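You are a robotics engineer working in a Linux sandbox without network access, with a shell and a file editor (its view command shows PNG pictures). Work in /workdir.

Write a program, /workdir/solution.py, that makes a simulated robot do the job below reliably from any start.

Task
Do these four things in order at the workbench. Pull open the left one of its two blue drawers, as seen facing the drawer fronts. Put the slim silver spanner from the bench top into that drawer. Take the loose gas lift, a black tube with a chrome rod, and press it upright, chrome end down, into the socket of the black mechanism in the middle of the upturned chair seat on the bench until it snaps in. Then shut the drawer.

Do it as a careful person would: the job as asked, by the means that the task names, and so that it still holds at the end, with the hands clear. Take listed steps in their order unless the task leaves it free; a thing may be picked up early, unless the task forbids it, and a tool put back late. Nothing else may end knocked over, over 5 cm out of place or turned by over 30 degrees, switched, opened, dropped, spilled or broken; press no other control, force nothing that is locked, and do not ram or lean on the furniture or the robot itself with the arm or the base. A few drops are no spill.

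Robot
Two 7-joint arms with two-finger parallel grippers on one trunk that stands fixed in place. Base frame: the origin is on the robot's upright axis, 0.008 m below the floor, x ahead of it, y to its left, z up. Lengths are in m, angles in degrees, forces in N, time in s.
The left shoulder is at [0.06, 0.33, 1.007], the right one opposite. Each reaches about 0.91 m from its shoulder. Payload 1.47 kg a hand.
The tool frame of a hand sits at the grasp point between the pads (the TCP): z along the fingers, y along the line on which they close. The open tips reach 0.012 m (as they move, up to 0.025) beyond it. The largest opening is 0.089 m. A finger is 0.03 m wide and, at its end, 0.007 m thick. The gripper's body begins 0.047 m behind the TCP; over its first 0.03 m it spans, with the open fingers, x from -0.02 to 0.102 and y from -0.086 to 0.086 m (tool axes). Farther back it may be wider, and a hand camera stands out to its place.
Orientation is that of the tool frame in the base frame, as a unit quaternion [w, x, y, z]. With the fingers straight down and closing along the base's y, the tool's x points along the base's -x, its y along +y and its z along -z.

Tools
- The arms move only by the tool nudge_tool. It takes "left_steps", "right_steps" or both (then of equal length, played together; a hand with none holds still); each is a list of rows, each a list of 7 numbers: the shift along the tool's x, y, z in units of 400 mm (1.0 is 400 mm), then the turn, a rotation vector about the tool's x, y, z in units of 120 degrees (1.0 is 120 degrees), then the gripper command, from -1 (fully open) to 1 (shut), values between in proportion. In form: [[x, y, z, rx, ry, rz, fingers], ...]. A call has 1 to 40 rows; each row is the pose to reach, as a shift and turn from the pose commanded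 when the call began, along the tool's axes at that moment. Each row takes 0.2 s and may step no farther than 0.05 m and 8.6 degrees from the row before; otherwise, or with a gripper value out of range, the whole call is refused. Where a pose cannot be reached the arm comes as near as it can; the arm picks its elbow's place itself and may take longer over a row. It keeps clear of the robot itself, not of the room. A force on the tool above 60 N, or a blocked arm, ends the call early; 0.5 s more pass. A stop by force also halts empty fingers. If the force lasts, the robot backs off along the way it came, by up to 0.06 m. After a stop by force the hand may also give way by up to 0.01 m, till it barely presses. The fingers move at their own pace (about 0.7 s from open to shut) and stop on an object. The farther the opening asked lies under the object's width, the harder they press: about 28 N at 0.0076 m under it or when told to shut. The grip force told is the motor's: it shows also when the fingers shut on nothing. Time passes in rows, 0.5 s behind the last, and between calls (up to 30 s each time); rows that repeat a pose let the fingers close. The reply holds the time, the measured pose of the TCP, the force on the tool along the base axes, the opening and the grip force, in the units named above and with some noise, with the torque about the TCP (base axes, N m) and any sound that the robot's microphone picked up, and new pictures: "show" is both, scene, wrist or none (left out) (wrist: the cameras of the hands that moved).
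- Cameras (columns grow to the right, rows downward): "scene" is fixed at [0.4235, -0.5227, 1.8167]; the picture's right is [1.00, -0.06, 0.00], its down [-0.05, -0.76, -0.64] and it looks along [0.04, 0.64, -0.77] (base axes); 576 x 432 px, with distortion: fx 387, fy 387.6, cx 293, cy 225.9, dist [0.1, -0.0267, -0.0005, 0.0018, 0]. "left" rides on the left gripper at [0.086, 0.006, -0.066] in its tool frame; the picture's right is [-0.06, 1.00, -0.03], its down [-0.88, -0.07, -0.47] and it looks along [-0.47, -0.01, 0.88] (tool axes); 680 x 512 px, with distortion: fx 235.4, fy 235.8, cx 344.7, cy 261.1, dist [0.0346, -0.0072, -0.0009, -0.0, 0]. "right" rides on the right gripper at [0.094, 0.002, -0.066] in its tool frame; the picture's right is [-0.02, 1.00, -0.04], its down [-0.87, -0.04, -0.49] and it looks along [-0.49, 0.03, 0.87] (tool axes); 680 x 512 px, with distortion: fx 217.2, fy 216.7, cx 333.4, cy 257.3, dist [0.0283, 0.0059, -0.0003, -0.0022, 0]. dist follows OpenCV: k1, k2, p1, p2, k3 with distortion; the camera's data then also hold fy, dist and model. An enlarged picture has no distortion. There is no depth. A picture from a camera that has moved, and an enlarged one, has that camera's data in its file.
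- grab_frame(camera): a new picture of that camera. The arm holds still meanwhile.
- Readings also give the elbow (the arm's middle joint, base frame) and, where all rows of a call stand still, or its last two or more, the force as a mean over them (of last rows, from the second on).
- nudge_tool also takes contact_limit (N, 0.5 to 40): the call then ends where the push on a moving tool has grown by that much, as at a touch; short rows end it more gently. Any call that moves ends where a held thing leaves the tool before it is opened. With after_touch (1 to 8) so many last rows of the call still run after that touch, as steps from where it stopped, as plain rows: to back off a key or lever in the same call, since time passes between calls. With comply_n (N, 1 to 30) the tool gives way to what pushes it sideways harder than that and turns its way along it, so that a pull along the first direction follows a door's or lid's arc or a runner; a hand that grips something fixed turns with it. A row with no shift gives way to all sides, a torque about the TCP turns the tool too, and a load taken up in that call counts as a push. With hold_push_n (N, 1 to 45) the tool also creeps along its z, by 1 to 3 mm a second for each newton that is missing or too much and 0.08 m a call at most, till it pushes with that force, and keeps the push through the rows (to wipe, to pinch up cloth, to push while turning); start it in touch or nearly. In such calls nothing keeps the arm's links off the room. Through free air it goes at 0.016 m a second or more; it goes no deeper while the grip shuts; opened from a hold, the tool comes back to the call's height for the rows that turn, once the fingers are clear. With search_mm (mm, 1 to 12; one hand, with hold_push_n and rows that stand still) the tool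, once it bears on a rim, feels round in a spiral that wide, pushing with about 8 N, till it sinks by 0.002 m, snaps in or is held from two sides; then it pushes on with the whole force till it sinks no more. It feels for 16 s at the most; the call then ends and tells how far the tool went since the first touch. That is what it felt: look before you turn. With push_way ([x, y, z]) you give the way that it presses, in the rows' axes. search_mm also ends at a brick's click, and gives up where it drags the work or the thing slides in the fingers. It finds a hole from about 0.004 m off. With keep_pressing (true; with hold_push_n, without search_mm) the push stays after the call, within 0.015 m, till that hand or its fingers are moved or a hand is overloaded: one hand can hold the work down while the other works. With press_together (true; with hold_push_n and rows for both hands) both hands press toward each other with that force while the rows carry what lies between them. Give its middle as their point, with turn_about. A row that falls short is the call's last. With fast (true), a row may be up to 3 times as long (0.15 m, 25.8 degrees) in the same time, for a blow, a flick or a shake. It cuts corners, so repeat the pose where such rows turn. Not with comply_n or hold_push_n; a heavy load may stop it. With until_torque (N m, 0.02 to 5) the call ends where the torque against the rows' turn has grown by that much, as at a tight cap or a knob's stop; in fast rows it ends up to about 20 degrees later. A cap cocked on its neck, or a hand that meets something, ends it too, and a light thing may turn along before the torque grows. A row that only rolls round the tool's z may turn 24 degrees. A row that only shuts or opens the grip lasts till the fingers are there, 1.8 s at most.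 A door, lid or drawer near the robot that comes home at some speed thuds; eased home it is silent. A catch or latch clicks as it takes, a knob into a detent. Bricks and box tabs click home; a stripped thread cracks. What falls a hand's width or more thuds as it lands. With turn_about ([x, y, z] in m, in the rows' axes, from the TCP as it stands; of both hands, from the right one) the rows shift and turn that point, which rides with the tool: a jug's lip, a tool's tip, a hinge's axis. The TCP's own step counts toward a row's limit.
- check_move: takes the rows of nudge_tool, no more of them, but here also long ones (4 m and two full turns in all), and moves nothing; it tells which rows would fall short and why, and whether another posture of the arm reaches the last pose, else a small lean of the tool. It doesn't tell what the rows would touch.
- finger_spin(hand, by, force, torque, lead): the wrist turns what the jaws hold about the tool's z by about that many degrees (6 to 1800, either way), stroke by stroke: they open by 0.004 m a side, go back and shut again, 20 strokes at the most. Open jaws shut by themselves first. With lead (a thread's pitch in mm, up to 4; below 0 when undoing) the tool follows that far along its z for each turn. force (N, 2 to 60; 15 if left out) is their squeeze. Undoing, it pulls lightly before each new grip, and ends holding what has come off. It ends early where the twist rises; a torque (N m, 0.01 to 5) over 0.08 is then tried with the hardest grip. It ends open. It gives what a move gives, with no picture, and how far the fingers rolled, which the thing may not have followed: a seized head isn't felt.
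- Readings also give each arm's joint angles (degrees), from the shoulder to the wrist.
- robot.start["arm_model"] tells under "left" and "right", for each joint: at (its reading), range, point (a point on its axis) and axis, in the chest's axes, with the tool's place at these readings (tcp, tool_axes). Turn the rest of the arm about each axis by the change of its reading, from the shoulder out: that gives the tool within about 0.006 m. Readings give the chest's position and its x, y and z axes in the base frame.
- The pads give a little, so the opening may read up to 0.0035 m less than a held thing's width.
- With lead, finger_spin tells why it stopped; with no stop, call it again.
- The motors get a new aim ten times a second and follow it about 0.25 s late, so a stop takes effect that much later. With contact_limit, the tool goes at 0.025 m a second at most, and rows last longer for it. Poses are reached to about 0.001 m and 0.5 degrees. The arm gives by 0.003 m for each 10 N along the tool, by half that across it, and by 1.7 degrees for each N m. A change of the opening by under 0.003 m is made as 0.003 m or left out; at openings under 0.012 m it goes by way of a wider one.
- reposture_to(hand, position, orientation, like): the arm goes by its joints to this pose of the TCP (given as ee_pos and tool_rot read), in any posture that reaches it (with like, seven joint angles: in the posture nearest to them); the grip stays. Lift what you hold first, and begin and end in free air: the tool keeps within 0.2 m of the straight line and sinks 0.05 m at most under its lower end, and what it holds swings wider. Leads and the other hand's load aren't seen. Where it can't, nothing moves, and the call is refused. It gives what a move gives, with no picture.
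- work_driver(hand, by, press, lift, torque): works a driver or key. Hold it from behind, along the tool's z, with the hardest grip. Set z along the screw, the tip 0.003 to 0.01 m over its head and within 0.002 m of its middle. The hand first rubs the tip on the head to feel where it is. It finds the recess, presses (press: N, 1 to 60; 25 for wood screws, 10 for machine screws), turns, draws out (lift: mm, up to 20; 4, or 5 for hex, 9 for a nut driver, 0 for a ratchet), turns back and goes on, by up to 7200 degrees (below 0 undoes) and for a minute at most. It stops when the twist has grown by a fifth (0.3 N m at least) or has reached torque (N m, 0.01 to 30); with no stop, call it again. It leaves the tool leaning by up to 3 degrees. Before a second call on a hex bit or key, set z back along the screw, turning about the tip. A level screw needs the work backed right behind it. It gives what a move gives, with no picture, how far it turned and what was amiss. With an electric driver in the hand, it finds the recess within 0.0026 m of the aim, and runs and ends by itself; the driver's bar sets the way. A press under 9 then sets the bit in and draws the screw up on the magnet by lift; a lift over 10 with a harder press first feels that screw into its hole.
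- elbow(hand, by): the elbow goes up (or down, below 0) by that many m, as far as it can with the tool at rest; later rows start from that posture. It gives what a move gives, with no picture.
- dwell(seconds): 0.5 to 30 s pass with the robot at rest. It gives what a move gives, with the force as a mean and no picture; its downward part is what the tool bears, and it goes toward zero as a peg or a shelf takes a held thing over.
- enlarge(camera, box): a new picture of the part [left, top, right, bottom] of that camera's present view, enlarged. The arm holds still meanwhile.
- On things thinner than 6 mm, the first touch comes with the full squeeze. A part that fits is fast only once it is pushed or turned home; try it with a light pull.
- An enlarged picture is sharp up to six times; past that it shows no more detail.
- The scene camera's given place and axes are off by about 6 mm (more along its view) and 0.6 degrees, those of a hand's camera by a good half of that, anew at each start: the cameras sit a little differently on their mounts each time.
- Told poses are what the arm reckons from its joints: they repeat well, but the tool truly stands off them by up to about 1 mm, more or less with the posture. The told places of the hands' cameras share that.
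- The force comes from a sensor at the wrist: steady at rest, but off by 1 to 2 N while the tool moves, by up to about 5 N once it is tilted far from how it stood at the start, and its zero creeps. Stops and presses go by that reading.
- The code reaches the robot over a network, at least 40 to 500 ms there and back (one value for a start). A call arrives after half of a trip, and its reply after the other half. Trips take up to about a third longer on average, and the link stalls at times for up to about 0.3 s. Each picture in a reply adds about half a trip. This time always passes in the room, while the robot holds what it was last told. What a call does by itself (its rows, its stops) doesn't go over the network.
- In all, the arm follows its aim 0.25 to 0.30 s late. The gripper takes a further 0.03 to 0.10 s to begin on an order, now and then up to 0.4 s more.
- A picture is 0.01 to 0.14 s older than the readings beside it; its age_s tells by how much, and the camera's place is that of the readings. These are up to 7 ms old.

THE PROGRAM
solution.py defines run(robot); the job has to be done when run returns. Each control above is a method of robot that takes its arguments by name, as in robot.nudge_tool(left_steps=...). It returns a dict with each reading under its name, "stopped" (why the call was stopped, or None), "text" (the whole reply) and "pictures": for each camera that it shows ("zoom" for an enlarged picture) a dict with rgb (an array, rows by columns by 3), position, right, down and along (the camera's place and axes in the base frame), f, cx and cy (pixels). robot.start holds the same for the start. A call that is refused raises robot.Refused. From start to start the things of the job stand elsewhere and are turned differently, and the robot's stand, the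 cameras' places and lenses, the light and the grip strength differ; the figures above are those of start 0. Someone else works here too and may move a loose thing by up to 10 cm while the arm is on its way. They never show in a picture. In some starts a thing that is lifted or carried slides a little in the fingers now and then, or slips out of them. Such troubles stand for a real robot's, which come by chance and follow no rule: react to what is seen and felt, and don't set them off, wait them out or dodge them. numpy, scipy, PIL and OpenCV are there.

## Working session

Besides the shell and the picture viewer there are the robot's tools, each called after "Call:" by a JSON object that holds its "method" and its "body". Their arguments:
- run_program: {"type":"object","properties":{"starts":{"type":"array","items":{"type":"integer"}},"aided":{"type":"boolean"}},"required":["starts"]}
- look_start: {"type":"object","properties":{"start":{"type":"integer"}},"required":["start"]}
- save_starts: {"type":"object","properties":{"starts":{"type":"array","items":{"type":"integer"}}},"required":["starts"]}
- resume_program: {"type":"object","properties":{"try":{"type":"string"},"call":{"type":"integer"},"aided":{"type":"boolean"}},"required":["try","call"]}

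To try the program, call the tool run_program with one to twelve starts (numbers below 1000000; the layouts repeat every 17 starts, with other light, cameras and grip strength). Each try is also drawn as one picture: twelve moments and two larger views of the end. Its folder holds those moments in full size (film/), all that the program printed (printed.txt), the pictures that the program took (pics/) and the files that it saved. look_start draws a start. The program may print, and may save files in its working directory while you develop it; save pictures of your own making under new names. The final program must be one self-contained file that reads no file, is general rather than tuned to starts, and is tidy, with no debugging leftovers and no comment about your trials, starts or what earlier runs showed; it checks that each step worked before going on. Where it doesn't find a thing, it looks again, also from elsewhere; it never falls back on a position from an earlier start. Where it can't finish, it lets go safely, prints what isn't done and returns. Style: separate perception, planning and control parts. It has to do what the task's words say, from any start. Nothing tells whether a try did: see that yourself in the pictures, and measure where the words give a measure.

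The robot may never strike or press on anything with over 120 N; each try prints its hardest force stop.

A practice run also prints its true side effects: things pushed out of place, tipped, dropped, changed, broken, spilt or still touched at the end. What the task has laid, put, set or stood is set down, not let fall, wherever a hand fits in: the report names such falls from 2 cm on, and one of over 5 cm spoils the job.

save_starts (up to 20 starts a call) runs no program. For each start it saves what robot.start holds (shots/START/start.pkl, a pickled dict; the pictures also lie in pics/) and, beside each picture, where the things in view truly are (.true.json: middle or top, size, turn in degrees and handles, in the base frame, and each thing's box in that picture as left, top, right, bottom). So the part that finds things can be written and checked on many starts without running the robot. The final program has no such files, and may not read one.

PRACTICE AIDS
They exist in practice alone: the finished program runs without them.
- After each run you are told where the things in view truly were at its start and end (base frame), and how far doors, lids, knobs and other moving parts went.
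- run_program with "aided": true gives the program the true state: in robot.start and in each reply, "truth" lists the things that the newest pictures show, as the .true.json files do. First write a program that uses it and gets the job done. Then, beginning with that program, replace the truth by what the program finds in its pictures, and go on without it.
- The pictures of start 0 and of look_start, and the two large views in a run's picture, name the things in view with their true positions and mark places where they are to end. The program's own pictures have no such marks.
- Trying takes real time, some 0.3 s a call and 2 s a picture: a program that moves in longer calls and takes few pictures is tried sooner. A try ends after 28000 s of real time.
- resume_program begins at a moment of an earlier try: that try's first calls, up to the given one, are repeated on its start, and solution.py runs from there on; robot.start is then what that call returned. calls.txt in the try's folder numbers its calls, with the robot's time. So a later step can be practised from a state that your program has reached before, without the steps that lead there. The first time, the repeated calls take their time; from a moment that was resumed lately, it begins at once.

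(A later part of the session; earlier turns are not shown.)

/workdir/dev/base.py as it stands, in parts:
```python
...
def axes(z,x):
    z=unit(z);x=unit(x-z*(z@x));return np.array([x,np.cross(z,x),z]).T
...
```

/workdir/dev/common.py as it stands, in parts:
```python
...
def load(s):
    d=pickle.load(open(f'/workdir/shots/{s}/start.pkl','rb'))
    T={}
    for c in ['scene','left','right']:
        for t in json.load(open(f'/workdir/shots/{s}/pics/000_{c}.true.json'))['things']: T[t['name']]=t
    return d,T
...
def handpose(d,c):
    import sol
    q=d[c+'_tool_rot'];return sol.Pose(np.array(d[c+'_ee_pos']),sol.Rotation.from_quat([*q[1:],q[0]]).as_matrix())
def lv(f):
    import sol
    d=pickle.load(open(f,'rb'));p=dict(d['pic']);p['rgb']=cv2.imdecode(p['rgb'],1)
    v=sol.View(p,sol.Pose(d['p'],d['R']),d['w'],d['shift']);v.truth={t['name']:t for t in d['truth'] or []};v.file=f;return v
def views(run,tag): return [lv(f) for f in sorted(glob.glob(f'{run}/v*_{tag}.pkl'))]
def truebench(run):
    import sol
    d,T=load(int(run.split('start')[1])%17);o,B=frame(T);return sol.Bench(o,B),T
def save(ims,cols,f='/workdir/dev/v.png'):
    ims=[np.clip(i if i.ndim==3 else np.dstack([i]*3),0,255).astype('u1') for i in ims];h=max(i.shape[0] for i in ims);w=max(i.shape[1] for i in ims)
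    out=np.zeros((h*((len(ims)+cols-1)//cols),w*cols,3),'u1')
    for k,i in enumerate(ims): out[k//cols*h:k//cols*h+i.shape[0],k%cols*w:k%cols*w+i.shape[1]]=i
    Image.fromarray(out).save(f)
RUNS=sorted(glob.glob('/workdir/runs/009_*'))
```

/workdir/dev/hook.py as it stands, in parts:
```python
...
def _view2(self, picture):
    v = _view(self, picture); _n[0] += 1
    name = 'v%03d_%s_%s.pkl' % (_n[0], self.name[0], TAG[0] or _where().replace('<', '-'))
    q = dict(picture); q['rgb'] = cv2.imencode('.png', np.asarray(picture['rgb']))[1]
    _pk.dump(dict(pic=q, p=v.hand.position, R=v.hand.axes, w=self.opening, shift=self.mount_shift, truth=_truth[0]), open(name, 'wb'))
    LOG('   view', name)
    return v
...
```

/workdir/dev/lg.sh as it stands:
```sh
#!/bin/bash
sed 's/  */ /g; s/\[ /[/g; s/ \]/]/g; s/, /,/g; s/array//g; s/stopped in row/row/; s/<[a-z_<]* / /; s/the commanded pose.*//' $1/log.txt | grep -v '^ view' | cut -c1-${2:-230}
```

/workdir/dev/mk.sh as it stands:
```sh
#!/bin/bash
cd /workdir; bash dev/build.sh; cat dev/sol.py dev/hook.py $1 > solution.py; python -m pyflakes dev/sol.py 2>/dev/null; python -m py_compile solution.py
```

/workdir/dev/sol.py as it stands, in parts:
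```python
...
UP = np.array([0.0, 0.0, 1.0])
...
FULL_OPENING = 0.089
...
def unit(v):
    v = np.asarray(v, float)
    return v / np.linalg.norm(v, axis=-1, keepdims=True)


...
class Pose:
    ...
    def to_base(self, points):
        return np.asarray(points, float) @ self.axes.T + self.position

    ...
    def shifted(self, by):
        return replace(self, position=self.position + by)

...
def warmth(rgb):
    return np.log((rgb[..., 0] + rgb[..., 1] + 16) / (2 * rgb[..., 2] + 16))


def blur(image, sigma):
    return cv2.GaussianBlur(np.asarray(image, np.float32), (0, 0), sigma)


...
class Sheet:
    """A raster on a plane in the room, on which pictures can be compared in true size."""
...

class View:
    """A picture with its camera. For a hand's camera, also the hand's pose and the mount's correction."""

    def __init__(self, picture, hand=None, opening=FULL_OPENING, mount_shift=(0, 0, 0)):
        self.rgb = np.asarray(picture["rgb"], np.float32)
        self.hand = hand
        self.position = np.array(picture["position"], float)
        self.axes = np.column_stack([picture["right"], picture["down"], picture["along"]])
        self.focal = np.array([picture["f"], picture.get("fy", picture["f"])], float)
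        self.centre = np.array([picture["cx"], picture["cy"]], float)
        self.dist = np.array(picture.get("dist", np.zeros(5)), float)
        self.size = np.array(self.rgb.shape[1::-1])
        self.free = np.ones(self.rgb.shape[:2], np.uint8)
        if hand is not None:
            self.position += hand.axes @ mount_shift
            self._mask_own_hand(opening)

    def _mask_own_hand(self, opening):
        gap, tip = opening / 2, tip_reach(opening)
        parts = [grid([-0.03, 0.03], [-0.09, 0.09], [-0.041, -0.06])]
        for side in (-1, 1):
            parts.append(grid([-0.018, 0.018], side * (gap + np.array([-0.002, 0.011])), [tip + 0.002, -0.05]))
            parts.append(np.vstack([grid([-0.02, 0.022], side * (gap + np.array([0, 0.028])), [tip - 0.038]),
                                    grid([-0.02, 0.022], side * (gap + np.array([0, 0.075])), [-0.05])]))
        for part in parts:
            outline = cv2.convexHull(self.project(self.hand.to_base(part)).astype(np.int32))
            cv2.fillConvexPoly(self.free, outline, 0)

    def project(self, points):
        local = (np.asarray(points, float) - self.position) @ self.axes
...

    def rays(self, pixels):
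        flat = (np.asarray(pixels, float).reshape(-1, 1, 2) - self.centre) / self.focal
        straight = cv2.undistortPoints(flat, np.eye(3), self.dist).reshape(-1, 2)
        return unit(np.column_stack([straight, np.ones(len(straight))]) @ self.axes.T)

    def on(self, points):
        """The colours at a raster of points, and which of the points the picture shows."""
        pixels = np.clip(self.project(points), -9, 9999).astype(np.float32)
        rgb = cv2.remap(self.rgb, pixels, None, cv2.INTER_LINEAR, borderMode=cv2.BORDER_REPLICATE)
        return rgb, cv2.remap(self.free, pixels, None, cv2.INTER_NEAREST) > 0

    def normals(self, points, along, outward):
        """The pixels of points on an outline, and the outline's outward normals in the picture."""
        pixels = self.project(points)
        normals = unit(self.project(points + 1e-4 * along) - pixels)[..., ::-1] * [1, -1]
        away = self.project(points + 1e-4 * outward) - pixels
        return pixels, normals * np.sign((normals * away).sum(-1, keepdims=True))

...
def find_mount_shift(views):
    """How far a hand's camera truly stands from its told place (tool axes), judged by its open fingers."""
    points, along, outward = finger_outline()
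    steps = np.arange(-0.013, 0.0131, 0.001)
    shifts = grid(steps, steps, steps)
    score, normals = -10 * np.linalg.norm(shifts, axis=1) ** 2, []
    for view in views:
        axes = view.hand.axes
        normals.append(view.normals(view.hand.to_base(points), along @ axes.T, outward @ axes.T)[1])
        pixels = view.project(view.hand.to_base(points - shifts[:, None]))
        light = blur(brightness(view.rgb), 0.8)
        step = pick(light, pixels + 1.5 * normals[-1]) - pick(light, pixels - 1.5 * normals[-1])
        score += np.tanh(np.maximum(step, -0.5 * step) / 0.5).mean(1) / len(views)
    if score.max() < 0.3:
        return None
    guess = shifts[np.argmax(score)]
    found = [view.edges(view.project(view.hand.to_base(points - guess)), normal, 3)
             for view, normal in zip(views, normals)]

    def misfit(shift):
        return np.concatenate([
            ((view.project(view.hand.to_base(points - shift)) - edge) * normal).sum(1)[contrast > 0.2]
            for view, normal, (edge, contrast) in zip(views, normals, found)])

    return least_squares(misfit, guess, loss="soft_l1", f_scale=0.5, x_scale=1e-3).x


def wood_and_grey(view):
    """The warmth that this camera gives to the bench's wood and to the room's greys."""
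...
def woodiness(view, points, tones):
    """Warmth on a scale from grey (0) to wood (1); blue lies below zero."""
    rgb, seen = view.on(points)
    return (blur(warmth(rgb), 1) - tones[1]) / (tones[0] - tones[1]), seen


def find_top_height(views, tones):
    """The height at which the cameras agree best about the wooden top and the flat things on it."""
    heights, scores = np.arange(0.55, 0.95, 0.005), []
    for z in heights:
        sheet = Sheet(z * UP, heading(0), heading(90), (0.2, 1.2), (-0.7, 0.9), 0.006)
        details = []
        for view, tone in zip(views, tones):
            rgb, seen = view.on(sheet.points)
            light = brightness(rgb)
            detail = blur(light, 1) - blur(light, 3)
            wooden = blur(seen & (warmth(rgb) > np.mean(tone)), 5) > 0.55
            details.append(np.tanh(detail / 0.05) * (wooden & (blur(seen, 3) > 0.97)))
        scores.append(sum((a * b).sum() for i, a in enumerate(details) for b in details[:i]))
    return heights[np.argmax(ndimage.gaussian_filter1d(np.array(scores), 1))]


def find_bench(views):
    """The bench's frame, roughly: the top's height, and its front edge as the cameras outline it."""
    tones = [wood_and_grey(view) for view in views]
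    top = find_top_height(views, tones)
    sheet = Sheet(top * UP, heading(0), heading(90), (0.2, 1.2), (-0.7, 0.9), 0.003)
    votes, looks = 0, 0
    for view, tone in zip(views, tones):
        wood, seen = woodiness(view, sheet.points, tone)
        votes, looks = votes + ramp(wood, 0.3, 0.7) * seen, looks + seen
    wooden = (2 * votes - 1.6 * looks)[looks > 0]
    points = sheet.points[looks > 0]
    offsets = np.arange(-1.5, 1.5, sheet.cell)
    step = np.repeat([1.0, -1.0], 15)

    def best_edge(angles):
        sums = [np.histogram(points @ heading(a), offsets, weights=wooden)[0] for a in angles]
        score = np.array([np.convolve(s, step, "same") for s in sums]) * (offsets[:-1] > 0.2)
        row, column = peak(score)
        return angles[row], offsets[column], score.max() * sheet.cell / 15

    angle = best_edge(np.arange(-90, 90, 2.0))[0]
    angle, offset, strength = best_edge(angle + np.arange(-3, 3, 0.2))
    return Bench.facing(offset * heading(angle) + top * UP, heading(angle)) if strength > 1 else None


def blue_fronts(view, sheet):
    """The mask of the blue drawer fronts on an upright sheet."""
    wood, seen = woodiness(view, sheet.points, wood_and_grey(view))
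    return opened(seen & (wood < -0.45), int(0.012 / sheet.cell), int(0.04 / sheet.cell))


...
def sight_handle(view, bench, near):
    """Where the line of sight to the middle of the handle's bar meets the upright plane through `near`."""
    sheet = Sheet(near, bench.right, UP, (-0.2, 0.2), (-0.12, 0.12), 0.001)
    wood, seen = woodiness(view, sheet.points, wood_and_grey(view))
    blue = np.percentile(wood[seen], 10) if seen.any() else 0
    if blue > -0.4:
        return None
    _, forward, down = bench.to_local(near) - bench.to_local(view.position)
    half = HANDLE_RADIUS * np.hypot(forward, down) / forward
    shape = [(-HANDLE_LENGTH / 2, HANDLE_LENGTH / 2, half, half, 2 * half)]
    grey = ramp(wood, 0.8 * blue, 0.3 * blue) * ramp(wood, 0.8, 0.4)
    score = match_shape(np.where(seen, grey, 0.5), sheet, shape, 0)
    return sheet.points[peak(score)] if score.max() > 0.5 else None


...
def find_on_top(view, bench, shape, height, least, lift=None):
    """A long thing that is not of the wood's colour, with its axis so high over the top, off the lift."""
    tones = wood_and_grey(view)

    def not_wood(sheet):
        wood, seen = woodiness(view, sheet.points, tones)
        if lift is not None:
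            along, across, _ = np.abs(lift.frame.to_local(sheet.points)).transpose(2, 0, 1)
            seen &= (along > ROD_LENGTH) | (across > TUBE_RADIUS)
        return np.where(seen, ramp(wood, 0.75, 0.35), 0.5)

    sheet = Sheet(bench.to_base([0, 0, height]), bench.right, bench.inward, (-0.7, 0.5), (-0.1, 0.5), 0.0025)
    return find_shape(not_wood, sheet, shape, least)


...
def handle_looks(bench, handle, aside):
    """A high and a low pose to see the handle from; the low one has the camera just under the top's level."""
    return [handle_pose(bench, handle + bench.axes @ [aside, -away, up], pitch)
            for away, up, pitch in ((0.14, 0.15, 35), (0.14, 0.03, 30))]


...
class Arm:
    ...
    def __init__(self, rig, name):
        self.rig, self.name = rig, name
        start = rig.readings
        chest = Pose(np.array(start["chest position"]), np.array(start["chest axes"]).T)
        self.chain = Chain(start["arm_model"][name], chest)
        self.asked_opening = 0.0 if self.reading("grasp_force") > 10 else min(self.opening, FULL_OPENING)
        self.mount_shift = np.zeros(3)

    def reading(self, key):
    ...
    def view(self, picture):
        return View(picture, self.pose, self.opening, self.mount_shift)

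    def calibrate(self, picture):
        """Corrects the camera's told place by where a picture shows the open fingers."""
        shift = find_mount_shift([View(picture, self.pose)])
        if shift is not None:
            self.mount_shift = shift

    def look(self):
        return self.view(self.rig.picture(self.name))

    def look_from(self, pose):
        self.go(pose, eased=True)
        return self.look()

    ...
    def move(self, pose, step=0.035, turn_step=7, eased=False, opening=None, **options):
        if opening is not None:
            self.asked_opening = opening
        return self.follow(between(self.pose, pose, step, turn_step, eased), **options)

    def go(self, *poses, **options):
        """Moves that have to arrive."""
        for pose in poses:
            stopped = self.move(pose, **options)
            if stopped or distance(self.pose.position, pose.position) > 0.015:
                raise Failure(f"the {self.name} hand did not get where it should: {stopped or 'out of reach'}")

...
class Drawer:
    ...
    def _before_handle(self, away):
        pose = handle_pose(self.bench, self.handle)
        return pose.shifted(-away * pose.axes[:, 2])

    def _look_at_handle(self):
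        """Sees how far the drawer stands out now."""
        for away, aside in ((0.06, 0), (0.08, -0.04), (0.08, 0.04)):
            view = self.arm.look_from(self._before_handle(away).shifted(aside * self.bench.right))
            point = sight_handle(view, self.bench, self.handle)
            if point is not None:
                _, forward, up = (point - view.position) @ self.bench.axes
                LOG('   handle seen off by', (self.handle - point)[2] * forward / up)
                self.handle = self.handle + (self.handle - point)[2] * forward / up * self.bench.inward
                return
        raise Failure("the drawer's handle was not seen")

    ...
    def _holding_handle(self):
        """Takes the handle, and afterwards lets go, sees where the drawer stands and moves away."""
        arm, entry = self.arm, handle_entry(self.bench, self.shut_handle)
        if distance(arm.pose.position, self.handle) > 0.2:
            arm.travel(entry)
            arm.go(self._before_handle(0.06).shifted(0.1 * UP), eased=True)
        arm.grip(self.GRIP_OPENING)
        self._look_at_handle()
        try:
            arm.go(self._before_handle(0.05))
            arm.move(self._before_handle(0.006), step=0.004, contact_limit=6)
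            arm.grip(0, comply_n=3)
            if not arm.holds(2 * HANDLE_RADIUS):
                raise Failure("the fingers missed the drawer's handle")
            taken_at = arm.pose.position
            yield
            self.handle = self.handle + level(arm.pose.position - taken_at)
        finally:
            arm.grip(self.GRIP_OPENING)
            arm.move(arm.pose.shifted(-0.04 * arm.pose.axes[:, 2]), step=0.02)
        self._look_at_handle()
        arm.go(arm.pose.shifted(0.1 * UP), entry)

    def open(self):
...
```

```bash
cd /workdir; for s in 2 11; do bash dev/lg.sh runs/011_start$s | tail -12; done; cd dev; cat > t12.py <<'E'
from common import *
from sol import *
ims=[]
for s,ks,g in((0,(2,3),0),(2,(4,),0),(2,(5,),.261),(11,(5,),.214)):
  r=f'/workdir/runs/011_start{s}';b,T=truebench(r)
  vs=[lv(f) for f in sorted(glob.glob(r+'/v*.pkl'))]
  for k in ks:
    v=vs[k];h=b.to_base([0,-g,-.11])
    sh=Sheet(h,b.right,-UP,(-.15,.15),(-.1,.1),.001)
    w,seen=woodiness(v,sh.points,wood_and_grey(v));p=sight_handle(v,b,h);print(wood_and_grey(v),np.percentile(w[seen],10),p is not None and p-h)
    ims+=[cv2.resize(v.rgb,(300,225)),v.on(sh.points)[0],(w+2)*80*seen]
save(ims,6)
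E
python t12.py
```

```text
17.3 grip r nud [0.4861,-0.0266,0.6554] F [-0.3,-0.2,-1.1] T [0.08,-0.08,-0.01] w 0.0344 q [38,69,-6,127,-6,-76,-86] 
18.9 go r nud [0.5426,0.0415,0.682] F [-0.2,-0.2,-0.8] T [0.05,-0.06,0.0] w 0.0344 q [40,55,-5,120,-7,-40,-83] 
 handle seen off by 1.2234581264490095e-16
19.9 go r nud [0.548,0.0457,0.6736] F [-0.2,-0.2,-1.3] T [0.09,-0.08,0.01] w 0.0344 q [40,56,-5,117,-7,-38,-83] 
22.8 _holding_handle r nud [0.5713,0.0661,0.6427] F [0.1,-0.3,-0.7] T [0.06,0.02,0.04] w 0.0344 q [40,64,-5,106,-7,-36,-83] 
24.0 grip r nud [0.572,0.0664,0.6438] F [1.4,0.7,1.2] T [0.19,0.07,0.19] w 0.0116 q [40,64,-5,106,-7,-36,-83] 
31.3 open r nud [0.3731,-0.1013,0.6437] F [1.0,0.4,0.3] T [-0.06,-0.1,-0.21] w 0.0116 q [54,66,-17,150,-6,-80,-73] 
32.3 grip r nud [0.373,-0.1014,0.6436] F [0.2,-0.2,-0.5] T [0.04,0.02,0.04] w 0.0344 q [54,66,-17,150,-6,-80,-73] 
33.6 _holding_handle r nud [0.3514,-0.1196,0.6722] F [0.4,0.0,-0.7] T [0.02,0.0,0.02] w 0.0344 q [57,64,-20,158,-7,-85,-71] 
34.5 go r nud [0.3432,-0.1261,0.6813] F [0.1,0.1,-0.6] T [0.01,0.0,0.01] w 0.0344 q [57,62,-20,160,-8,-86,-72] 
36.4 go r nud [0.3072,-0.1047,0.6955] F [0.0,0.0,-0.6] T [0.03,-0.01,0.01] w 0.0344 q [89,68,-33,165,0,-84,-45] 
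38.0 go r nud [0.3589,-0.1658,0.6947] F [0.0,-0.1,-0.7] T [0.02,-0.02,0.01] w 0.0344 q [69,74,-39,160,-16,-95,-53] 
EST handle [0.48685338041353193,0.15213324740492318,0.6404146483932721] 0.7460000000000002
18.9 grip r nud [0.4032,0.058,0.654] F [0.0,-0.7,-0.6] T [0.12,-0.03,0.06] w 0.0339 q [13,53,31,133,-172,61,62] 
20.4 go r nud [0.4552,0.1249,0.6831] F [-0.3,-0.5,-0.4] T [0.09,-0.03,0.02] w 0.0339 q [19,51,30,110,-147,28,43] 
 handle seen off by 1.1186638205871226e-16
21.6 go r nud [0.4593,0.1294,0.6755] F [-0.4,-0.6,-0.4] T [0.1,-0.04,0.02] w 0.0339 q [20,53,29,108,-147,27,42] 
24.8 _holding_handle r nud [0.4843,0.1494,0.6449] F [-0.2,-0.4,-0.2] T [0.07,-0.01,0.02] w 0.0339 q [22,61,28,98,-146,26,39] 
26.2 grip r nud [0.4845,0.1503,0.6456] F [1.1,1.5,1.5] T [0.15,0.01,0.08] w 0.0116 q [22,61,28,98,-146,27,39] 
32.8 open r nud [0.3224,0.0108,0.6456] F [2.6,3.8,1.5] T [0.11,-0.09,-0.16] w 0.0116 q [13,45,34,143,-160,52,59] 
35.0 grip r nud [0.3224,0.0108,0.6456] F [-0.4,-0.6,-0.6] T [0.12,-0.06,0.02] w 0.0345 q [13,45,34,143,-160,52,59] 
36.5 _holding_handle r nud [0.2984,-0.0098,0.6735] F [-0.1,-0.8,-0.2] T [0.1,-0.01,0.05] w 0.0345 q [10,38,38,151,-158,52,61] 
37.5 go r nud [0.2916,-0.0146,0.6827] F [-0.3,-0.5,-0.4] T [0.09,-0.04,0.01] w 0.0345 q [9,35,40,153,-157,50,62] 
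38.7 go r nud [0.2867,-0.011,0.6848] F [-0.1,-0.6,-0.3] T [0.09,-0.02,0.03] w 0.0345 q [10,34,41,153,-156,51,62] 
(np.float32(0.21020225), np.float32(-0.030594558)) -1.0936763 False
(np.float32(0.2691545), np.float32(-0.03270652)) -0.86428595 [ 0.    -0.    -0.002]
(np.float32(0.33528274), np.float32(0.023035543)) -0.9781983 [ 0.    -0.    -0.002]
(np.float32(0.026839655), np.float32(-0.17316034)) -0.48294264 False
(np.float32(0.04834929), np.float32(-0.15165071)) -0.8202331 False
```

View /workdir/dev/v.png

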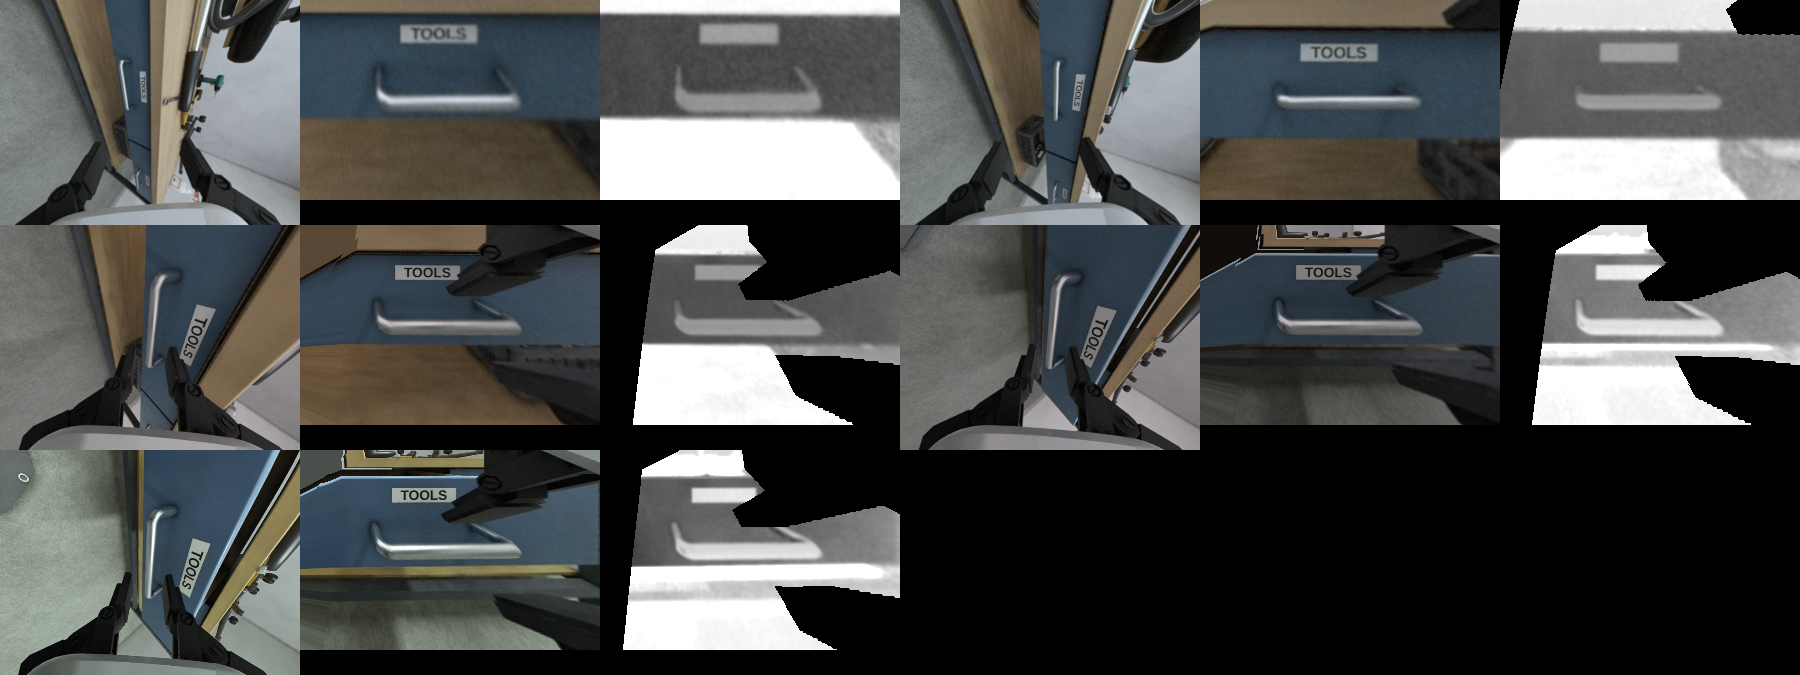

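```bash
cd /workdir && python - <<'E'
def sub(f,*prs):
    s=open(f).read()
    for a,b in prs:
        assert a in s,(f,a);s=s.replace(a,b)
    open(f,'w').write(s)
sub('src/20_view.py',('''class View:
    """A picture with its camera. For a hand's camera, also the hand's pose and the mount's correction."""

    def __init__(self, picture, hand=None, opening=FULL_OPENING, mount_shift=(0, 0, 0)):''','''class View:
    """A picture with its camera and that camera's tones; of a hand, also its pose and its mount's correction."""

    def __init__(self, picture, hand=None, opening=FULL_OPENING, mount_shift=(0, 0, 0), tones=None):'''),
('''            self._mask_own_hand(opening)

''','''            self._mask_own_hand(opening)
        self.tones = tones or self._wood_and_grey()

    def _wood_and_grey(self):
        """The warmth that this camera gives to the bench's wood and to the room's greys."""
        rgb = blur(self.rgb, 3)[::4, ::4]
        values = warmth(rgb)[(self.free[::4, ::4] > 0) & (rgb.mean(-1) > np.percentile(rgb.mean(-1), 35))]
        grey, wood = np.percentile(values, [15, 90])
        for _ in range(5):
            warm = values > (grey + wood) / 2
            grey, wood = np.median(values[~warm]), np.median(values[warm])
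        return wood, grey

'''),
('''    def normals(self,''','''    def woodiness(self, points):
        """Like `on`, for the warmth on a scale from grey (0) to wood (1); blue lies below zero."""
        rgb, seen = self.on(points)
        wood, grey = self.tones
        return (blur(warmth(rgb), 1) - grey) / (wood - grey), seen

    def normals(self,'''),
('''    def rays(self, pixels):
        flat = (np.asarray(pixels, float).reshape(-1, 1, 2) - self.centre) / self.focal
        straight = cv2.undistortPoints(flat, np.eye(3), self.dist).reshape(-1, 2)
        return unit(np.column_stack([straight, np.ones(len(straight))]) @ self.axes.T)

''',''))
s=open('src/22_bench.py').read();s=s[s.index('def find_top_height'):];open('src/22_bench.py','w').write(s)
sub('src/22_bench.py',('find_top_height(views, tones)','find_top_height(views)'),('for view, tone in zip(views, tones):','for view in views:'),('np.mean(tone)','np.mean(view.tones)'),
('    tones = [wood_and_grey(view) for view in views]\n',''),('woodiness(view, sheet.points, tone)','view.woodiness(sheet.points)'),('woodiness(view, sheet.points, wood_and_grey(view))','view.woodiness(sheet.points)'),
('0.8 * blue, 0.3 * blue','0.65 * blue, 0.25 * blue'),('if score.max() > 0.5 else','if score.max() > 0.35 else'))
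sub('src/24_things.py',('    tones = wood_and_grey(view)\n\n',''),('woodiness(view, sheet.points, tones)','view.woodiness(sheet.points)'))
sub('src/30_plan.py',('((0.14, 0.15, 35),','((0.14, 0.135, 35),'))
sub('src/40_arm.py',('        self.mount_shift = np.zeros(3)\n','        self.mount_shift, self.tones = np.zeros(3), None\n'),('self.opening, self.mount_shift)','self.opening, self.mount_shift, self.tones)'),
('''        """Corrects the camera's told place by where a picture shows the open fingers."""
        shift = find_mount_shift([View(picture, self.pose)])
''','''        """Takes the camera's tones and its true place from a picture of the bench and the open fingers."""
        view = View(picture, self.pose)
        self.tones, shift = view.tones, find_mount_shift([view])
'''))
sub('src/50_job.py',('''            view = self.arm.look_from(self._before_handle(away).shifted(aside * self.bench.right))
''','''            self.arm.move(self._before_handle(away).shifted(aside * self.bench.right), eased=True)
            view = self.arm.look()
'''),('((0.06, 0), (0.08, -0.04), (0.08, 0.04))','((0.05, 0), (0.07, 0.04), (0.05, -0.03))'),('_before_handle(0.06).shifted','_before_handle(0.05).shifted'),('arm.go(self._before_handle(0.05))','arm.go(self._before_handle(0.04))'))
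sub('dev/hook.py',('shift=self.mount_shift,','shift=self.mount_shift, tones=self.tones,'))
sub('dev/common.py',("d['shift'])","d['shift'],d.get('tones'))"))
open('dev/ed.py','w').write('''def sub(f,*prs):
    f='/workdir/'+f;s=open(f).read()
    for a,b in prs:
        assert a in s,(f,a);s=s.replace(a,b)
    open(f,'w').write(s)
def cut(f,a,b,new):
    f='/workdir/'+f;s=open(f).read();i=s.index(a);j=s.index(b,i) if b else len(s)
    open(f,'w').write(s[:i]+new+s[j:])
''')
E
bash dev/mk.sh; cd dev; cat > t13.py <<'E'
from common import *
from sol import *
import sol
m=sol.match_shape
def mm(*a):
    x=m(*a);print(x.max().round(2),end=' ');return x
sol.match_shape=mm
for r,g in [(r,0) for r in RUNS]+[(f'/workdir/runs/011_start{s}',g) for s,g in((0,0),(2,.261),(11,.214))]:
  b,T=truebench(r)
  vs=[lv(f) for f in sorted(glob.glob(r+'/v*_r_*.pkl'))]
  for k,v in enumerate(vs[1:]):
    if 'tub' in v.file: continue
    v.tones=vs[0].tones;h=b.to_base([0,-g*(k>2),-.11]);p=sight_handle(v,b,h);print(p is not None and ((p-h)[2]*1e3).round(),end=' | ')
  print()
for s in range(37):
    d,T=load(s);print(*[np.array(View(d['pictures'][k],handpose(d,k) if k!='scene' else None).tones).round(2) for k in('left','right','scene')],end=';')
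E
python t13.py
```

```text
0.88 -3.0 | 0.92 -1.0 | 
0.85 -1.0 | 0.87 0.0 | 
0.86 -4.0 | 0.82 -2.0 | 
0.86 -2.0 | 0.9 -1.0 | 
0.85 -1.0 | 0.86 -1.0 | 
0.86 -6.0 | 0.89 -2.0 | 
0.87 -2.0 | 0.82 -2.0 | 
0.85 -1.0 | 0.89 -1.0 | 
0.86 -2.0 | 0.9 -2.0 | 
0.79 -1.0 | 0.79 -2.0 | 
0.85 -3.0 | 0.88 -2.0 | 
0.85 -1.0 | 0.9 -1.0 | 
0.48 67.0 | 0.87 -2.0 | 0.57 -3.0 | 0.86 -1.0 | 0.46 67.0 | 0.82 -2.0 | 
0.87 -2.0 | 0.9 -2.0 | 0.87 -2.0 | 0.82 -1.0 | 0.79 -2.0 | 0.85 -1.0 | 
0.86 -1.0 | 0.88 -1.0 | 0.67 0.0 | 0.64 -1.0 | 
[0.31 0.08] [ 0.19 -0.01] [0.34 0.05];[0.35 0.1 ] [0.3  0.07] [0.35 0.07];[0.18 0.  ] [0.24 0.02] [0.23 0.01];[0.38 0.14] [0.29 0.05] [0.36 0.03];[0.29 0.05] [0.26 0.02] [ 0.27 -0.04];[0.28 0.11] [0.28 0.09] [0.4  0.14];[ 0.19 -0.02] [ 0.19 -0.02] [ 0.16 -0.04];[ 0.28 -0.01] [0.39 0.09] [ 0.32 -0.01];[0.37 0.15] [0.4  0.16] [0.27 0.04];[0.28 0.03] [0.26 0.01] [ 0.28 -0.06];[0.28 0.05] [0.26 0.04] [0.46 0.14];[0.34 0.08] [0.35 0.04] [0.36 0.04];[0.27 0.03] [0.33 0.04] [ 0.21 -0.05];[0.25 0.06] [0.39 0.16] [ 0.28 -0.01];[0.38 0.16] [ 0.22 -0.01] [0.34 0.1 ];[0.31 0.12] [0.39 0.16] [0.35 0.04];[0.27 0.04] [0.35 0.07] [ 0.25 -0.01];[0.23 0.1 ] [0.32 0.15] [0.42 0.14];[0.3  0.08] [ 0.23 -0.03] [0.34 0.06];[0.35 0.09] [0.37 0.09] [0.32 0.01];[0.26 0.01] [ 0.22 -0.04] [ 0.27 -0.04];[0.36 0.1 ] [0.35 0.1 ] [0.31 0.03];[0.4  0.16] [0.35 0.09] [0.34 0.03];[0.37 0.13] [0.26 0.06] [0.44 0.1 ];[0.25 0.06] [0.27 0.05] [ 0.23 -0.  ];[0.39 0.16] [0.3  0.09] [0.42 0.13];[0.27 0.05] [0.3  0.08] [0.36 0.11];[0.28 0.04] [0.35 0.09] [0.25 0.02];[ 0.26 -0.01] [ 0.21 -0.05] [ 0.3  -0.02];[0.35 0.16] [0.32 0.11] [0.38 0.14];[0.29 0.04] [0.3  0.06] [0.31 0.02];[0.3  0.06] [0.26 0.03] [ 0.21 -0.02];[0.45 0.22] [0.41 0.18] [0.44 0.12];[0.25 0.01] [ 0.18 -0.08] [0.41 0.07];[0.24 0.03] [0.35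 0.13] [0.38 0.07];[0.3 0.1] [0.31 0.09] [0.34 0.03];[ 0.21 -0.01] [0.3  0.04] [ 0.19 -0.04];
```

Call:
{"method": "run_program", "body": {"starts": [0,2,11], "aided": true}}

```text
start 0: the program crashed; ended at 219 s after 107 calls; force stops 0; side effects: none; picture: runs/012_start0/film.png
truly, at the start (base frame, m): tool drawer middle [0.726, 0.134, 0.632], slid to 0.0 (shut 0.0, open 0.36); spanner middle [0.68, 0.037, 0.762], turned 25.0 degrees; tilt mechanism middle [0.864, 0.588, 0.992], turned -52.0 degrees
truly, at the end (base frame, m): tool drawer middle [0.542, -0.012, 0.632], slid to 0.2347 (shut 0.0, open 0.36); spanner middle [0.584, -0.13, 0.61], turned 149.0 degrees; inside of the tool drawer top [0.569, 0.01, 0.604], turned 38.0 degrees; tilt mechanism middle [0.864, 0.588, 0.992], turned -52.0 degrees; gas lift tube of the bench seat middle [0.744, 0.122, 0.783], slid to -0.0 (shut -0.1, open 0.0); gas lift middle [0.629, 0.266, 0.783], turned 39.0 degrees; tape measure middle [0.557, 0.158, 0.636], turned 12.0 degrees; adjustable spanner middle [0.686, -0.001, 0.611], turned 149.0 degrees; screwdriver middle [0.923, 0.218, 0.77], turned 73.0 degrees; short screw middle [0.922, 0.048, 0.766], turned 14.0 degrees; short screw middle [0.939, 0.076, 0.766], turned 61.0 degrees; flat screwdriver middle [0.462, 0.087, 0.619], turned 137.0 degrees; left-hand loop armrest middle [0.624, 0.5, 0.883], turned -52.0 degrees; long screw middle [0.973, 0.071, 0.766], turned -129.0 degrees; parts tray middle [0.966, 0.048, 0.771], turned 154.0 degrees; long screw middle [0.963, 0.037, 0.766], turned -176.0 degrees
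truly, parts that move: tool drawer slides from 0 (shut) to 360 (open) mm: 0 at the start, 0 to 234.7 on the way, 234.7 at the end; gas lift tube of the bench seat slides from -100 (shut) to 0 (open) mm: -0 at the start, -0 to -0 on the way, -0 at the end; third swivel hood of the base turns from 0 (shut) to 360 (open) degrees: -0 at the start, -0 to -0 on the way, -0 at the end; third twin wheel of the base turns from 0 (shut) to 360 (open) degrees: 0 at the start, 0 to 0 on the way, 0 at the end; tension knob of the bench seat turns from 0 (shut) to 1440 (open) degrees: 360 at the start, 360 to 360 on the way, 360 at the end; turntable turns from 0 (shut) to 360 (open) degrees: -0 at the start, -0 to -0 on the way, 0 at the end; height lever of the bench seat turns from 0 (shut) to 7 (open) degrees: -0 at the start, -0 to -0 on the way, -0 at the end
Traceback (most recent call last):
  File "solution.py", line 1263, in run
    fit_lift(rig, drawer.bench, socket)
    ~~~~~~~~^^^^^^^^^^^^^^^^^^^^^^^^^^^
  File "solution.py", line 1242, in fit_lift
    raise Failure("the gas lift did not snap in")
<run_path>.Failure: the gas lift did not snap in

start 2: the program crashed; ended at 219 s after 108 calls; force stops 0; side effects: none; picture: runs/012_start2/film.png
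truly, at the start (base frame, m): tool drawer middle [0.733, 0.205, 0.624], slid to 0.0 (shut 0.0, open 0.36); spanner middle [0.695, 0.084, 0.753], turned 43.0 degrees; tilt mechanism middle [0.857, 0.663, 0.984], turned -50.0 degrees
truly, at the end (base frame, m): tool drawer middle [0.533, 0.037, 0.624], slid to 0.2613 (shut 0.0, open 0.36); spanner middle [0.509, -0.019, 0.599], turned -49.0 degrees; inside of the tool drawer top [0.56, 0.06, 0.595], turned 40.0 degrees; tilt mechanism middle [0.857, 0.663, 0.984], turned -50.0 degrees; gas lift tube of the bench seat middle [0.752, 0.181, 0.774], slid to -0.0 (shut -0.1, open 0.0); gas lift middle [0.633, 0.322, 0.774], turned 40.0 degrees; tape measure middle [0.54, 0.26, 0.631], turned 32.0 degrees; short screw middle [0.918, 0.167, 0.758], turned -65.0 degrees; long screw middle [0.915, 0.127, 0.758], turned 105.0 degrees; adjustable spanner middle [0.677, 0.049, 0.603], turned 120.0 degrees; long screw middle [0.896, 0.093, 0.758], turned 11.0 degrees; parts tray middle [0.926, 0.126, 0.761], turned 75.0 degrees; short screw middle [0.948, 0.156, 0.758], turned -18.0 degrees; long screw middle [0.95, 0.123, 0.758], turned 152.0 degrees; flat screwdriver middle [0.466, 0.153, 0.61], turned 155.0 degrees; screwdriver middle [0.924, 0.296, 0.761], turned 17.0 degrees
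truly, parts that move: tool drawer slides from 0 (shut) to 360 (open) mm: 0 at the start, 0 to 261.3 on the way, 261.3 at the end; gas lift tube of the bench seat slides from -100 (shut) to 0 (open) mm: -0 at the start, -0 to -0 on the way, -0 at the end; third swivel hood of the base turns from 0 (shut) to 360 (open) degrees: -0 at the start, -0 to -0 on the way, -0 at the end; tension knob of the bench seat turns from 0 (shut) to 1440 (open) degrees: 360 at the start, 360 to 360 on the way, 360 at the end; height lever of the bench seat turns from 0 (shut) to 7 (open) degrees: -0 at the start, -0 to -0 on the way, -0 at the end
Traceback (most recent call last):
  File "solution.py", line 1263, in run
    fit_lift(rig, drawer.bench, socket)
    ~~~~~~~~^^^^^^^^^^^^^^^^^^^^^^^^^^^
  File "solution.py", line 1242, in fit_lift
    raise Failure("the gas lift did not snap in")
<run_path>.Failure: the gas lift did not snap in

start 11: the program crashed; ended at 82 s after 41 calls; force stops 0; side effects: spanner was dropped, not set down; spanner was let fall 17 cm into its place; picture: runs/012_start11/film.png
truly, at the start (base frame, m): tool drawer middle [0.648, 0.284, 0.625], slid to 0.0 (shut 0.0, open 0.36); spanner middle [0.607, 0.181, 0.755], turned 47.0 degrees; tilt mechanism middle [0.769, 0.743, 0.985], turned -49.0 degrees; left-hand loop armrest middle [0.532, 0.646, 0.876], turned -49.0 degrees; long screw middle [0.472, 0.769, 0.961], turned -27.0 degrees; short screw middle [0.639, 0.77, 0.959], turned -165.0 degrees; gas lift middle [0.545, 0.411, 0.775], turned 41.0 degrees
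truly, at the end (base frame, m): tool drawer middle [0.481, 0.141, 0.625], slid to 0.2196 (shut 0.0, open 0.36); spanner middle [0.504, 0.059, 0.609], turned -55.0 degrees; inside of the tool drawer top [0.508, 0.164, 0.597], turned 41.0 degrees; tilt mechanism middle [0.769, 0.743, 0.985], turned -49.0 degrees; pliers middle [0.372, 0.132, 0.604], turned 120.0 degrees; flat screwdriver middle [0.418, 0.21, 0.612], turned 138.0 degrees; hex key middle [0.509, 0.068, 0.599], turned -107.0 degrees; tape measure middle [0.516, 0.31, 0.632], turned 78.0 degrees; adjustable spanner middle [0.623, 0.171, 0.604], turned 143.0 degrees; gas lift tube of the bench seat middle [0.667, 0.272, 0.775], slid to -0.0 (shut -0.1, open 0.0); gas lift middle [0.544, 0.41, 0.775], turned 42.0 degrees; short screw middle [0.814, 0.206, 0.759], turned -5.0 degrees; long screw middle [0.848, 0.184, 0.759], turned 165.0 degrees; short screw middle [0.839, 0.228, 0.759], turned 42.0 degrees; parts tray middle [0.855, 0.193, 0.763], turned 134.0 degrees; long screw middle [0.868, 0.15, 0.759], turned 71.0 degrees
truly, parts that move: tool drawer slides from 0 (shut) to 360 (open) mm: 0 at the start, 0 to 219.6 on the way, 219.6 at the end; gas lift tube of the bench seat slides from -100 (shut) to 0 (open) mm: -0 at the start, -0 to -0 on the way, -0 at the end; third swivel hood of the base turns from 0 (shut) to 360 (open) degrees: 0 at the start, 0 to 0 on the way, 0 at the end
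Traceback (most recent call last):
  File "solution.py", line 1259, in run
    stow_spanner(rig, drawer)
    ~~~~~~~~~~~~^^^^^^^^^^^^^
  File "solution.py", line 1159, in stow_spanner
    carry.to(*way)
    ~~~~~~~~^^^^^^
  File "solution.py", line 1107, in to
    self.arm.go(pose, step=step, turn_step=6, eased=True)
    ~~~~~~~~~~~^^^^^^^^^^^^^^^^^^^^^^^^^^^^^^^^^^^^^^^^^^
  File "solution.py", line 907, in go
    raise Failure(f"the {self.name} hand did not get where it should: {stopped or 'out of reach'}")
<run_path>.Failure: the left hand did not get where it should: stopped in row 7 (left hand): the held thing left the tool; the commanded pose is now the measured one
```

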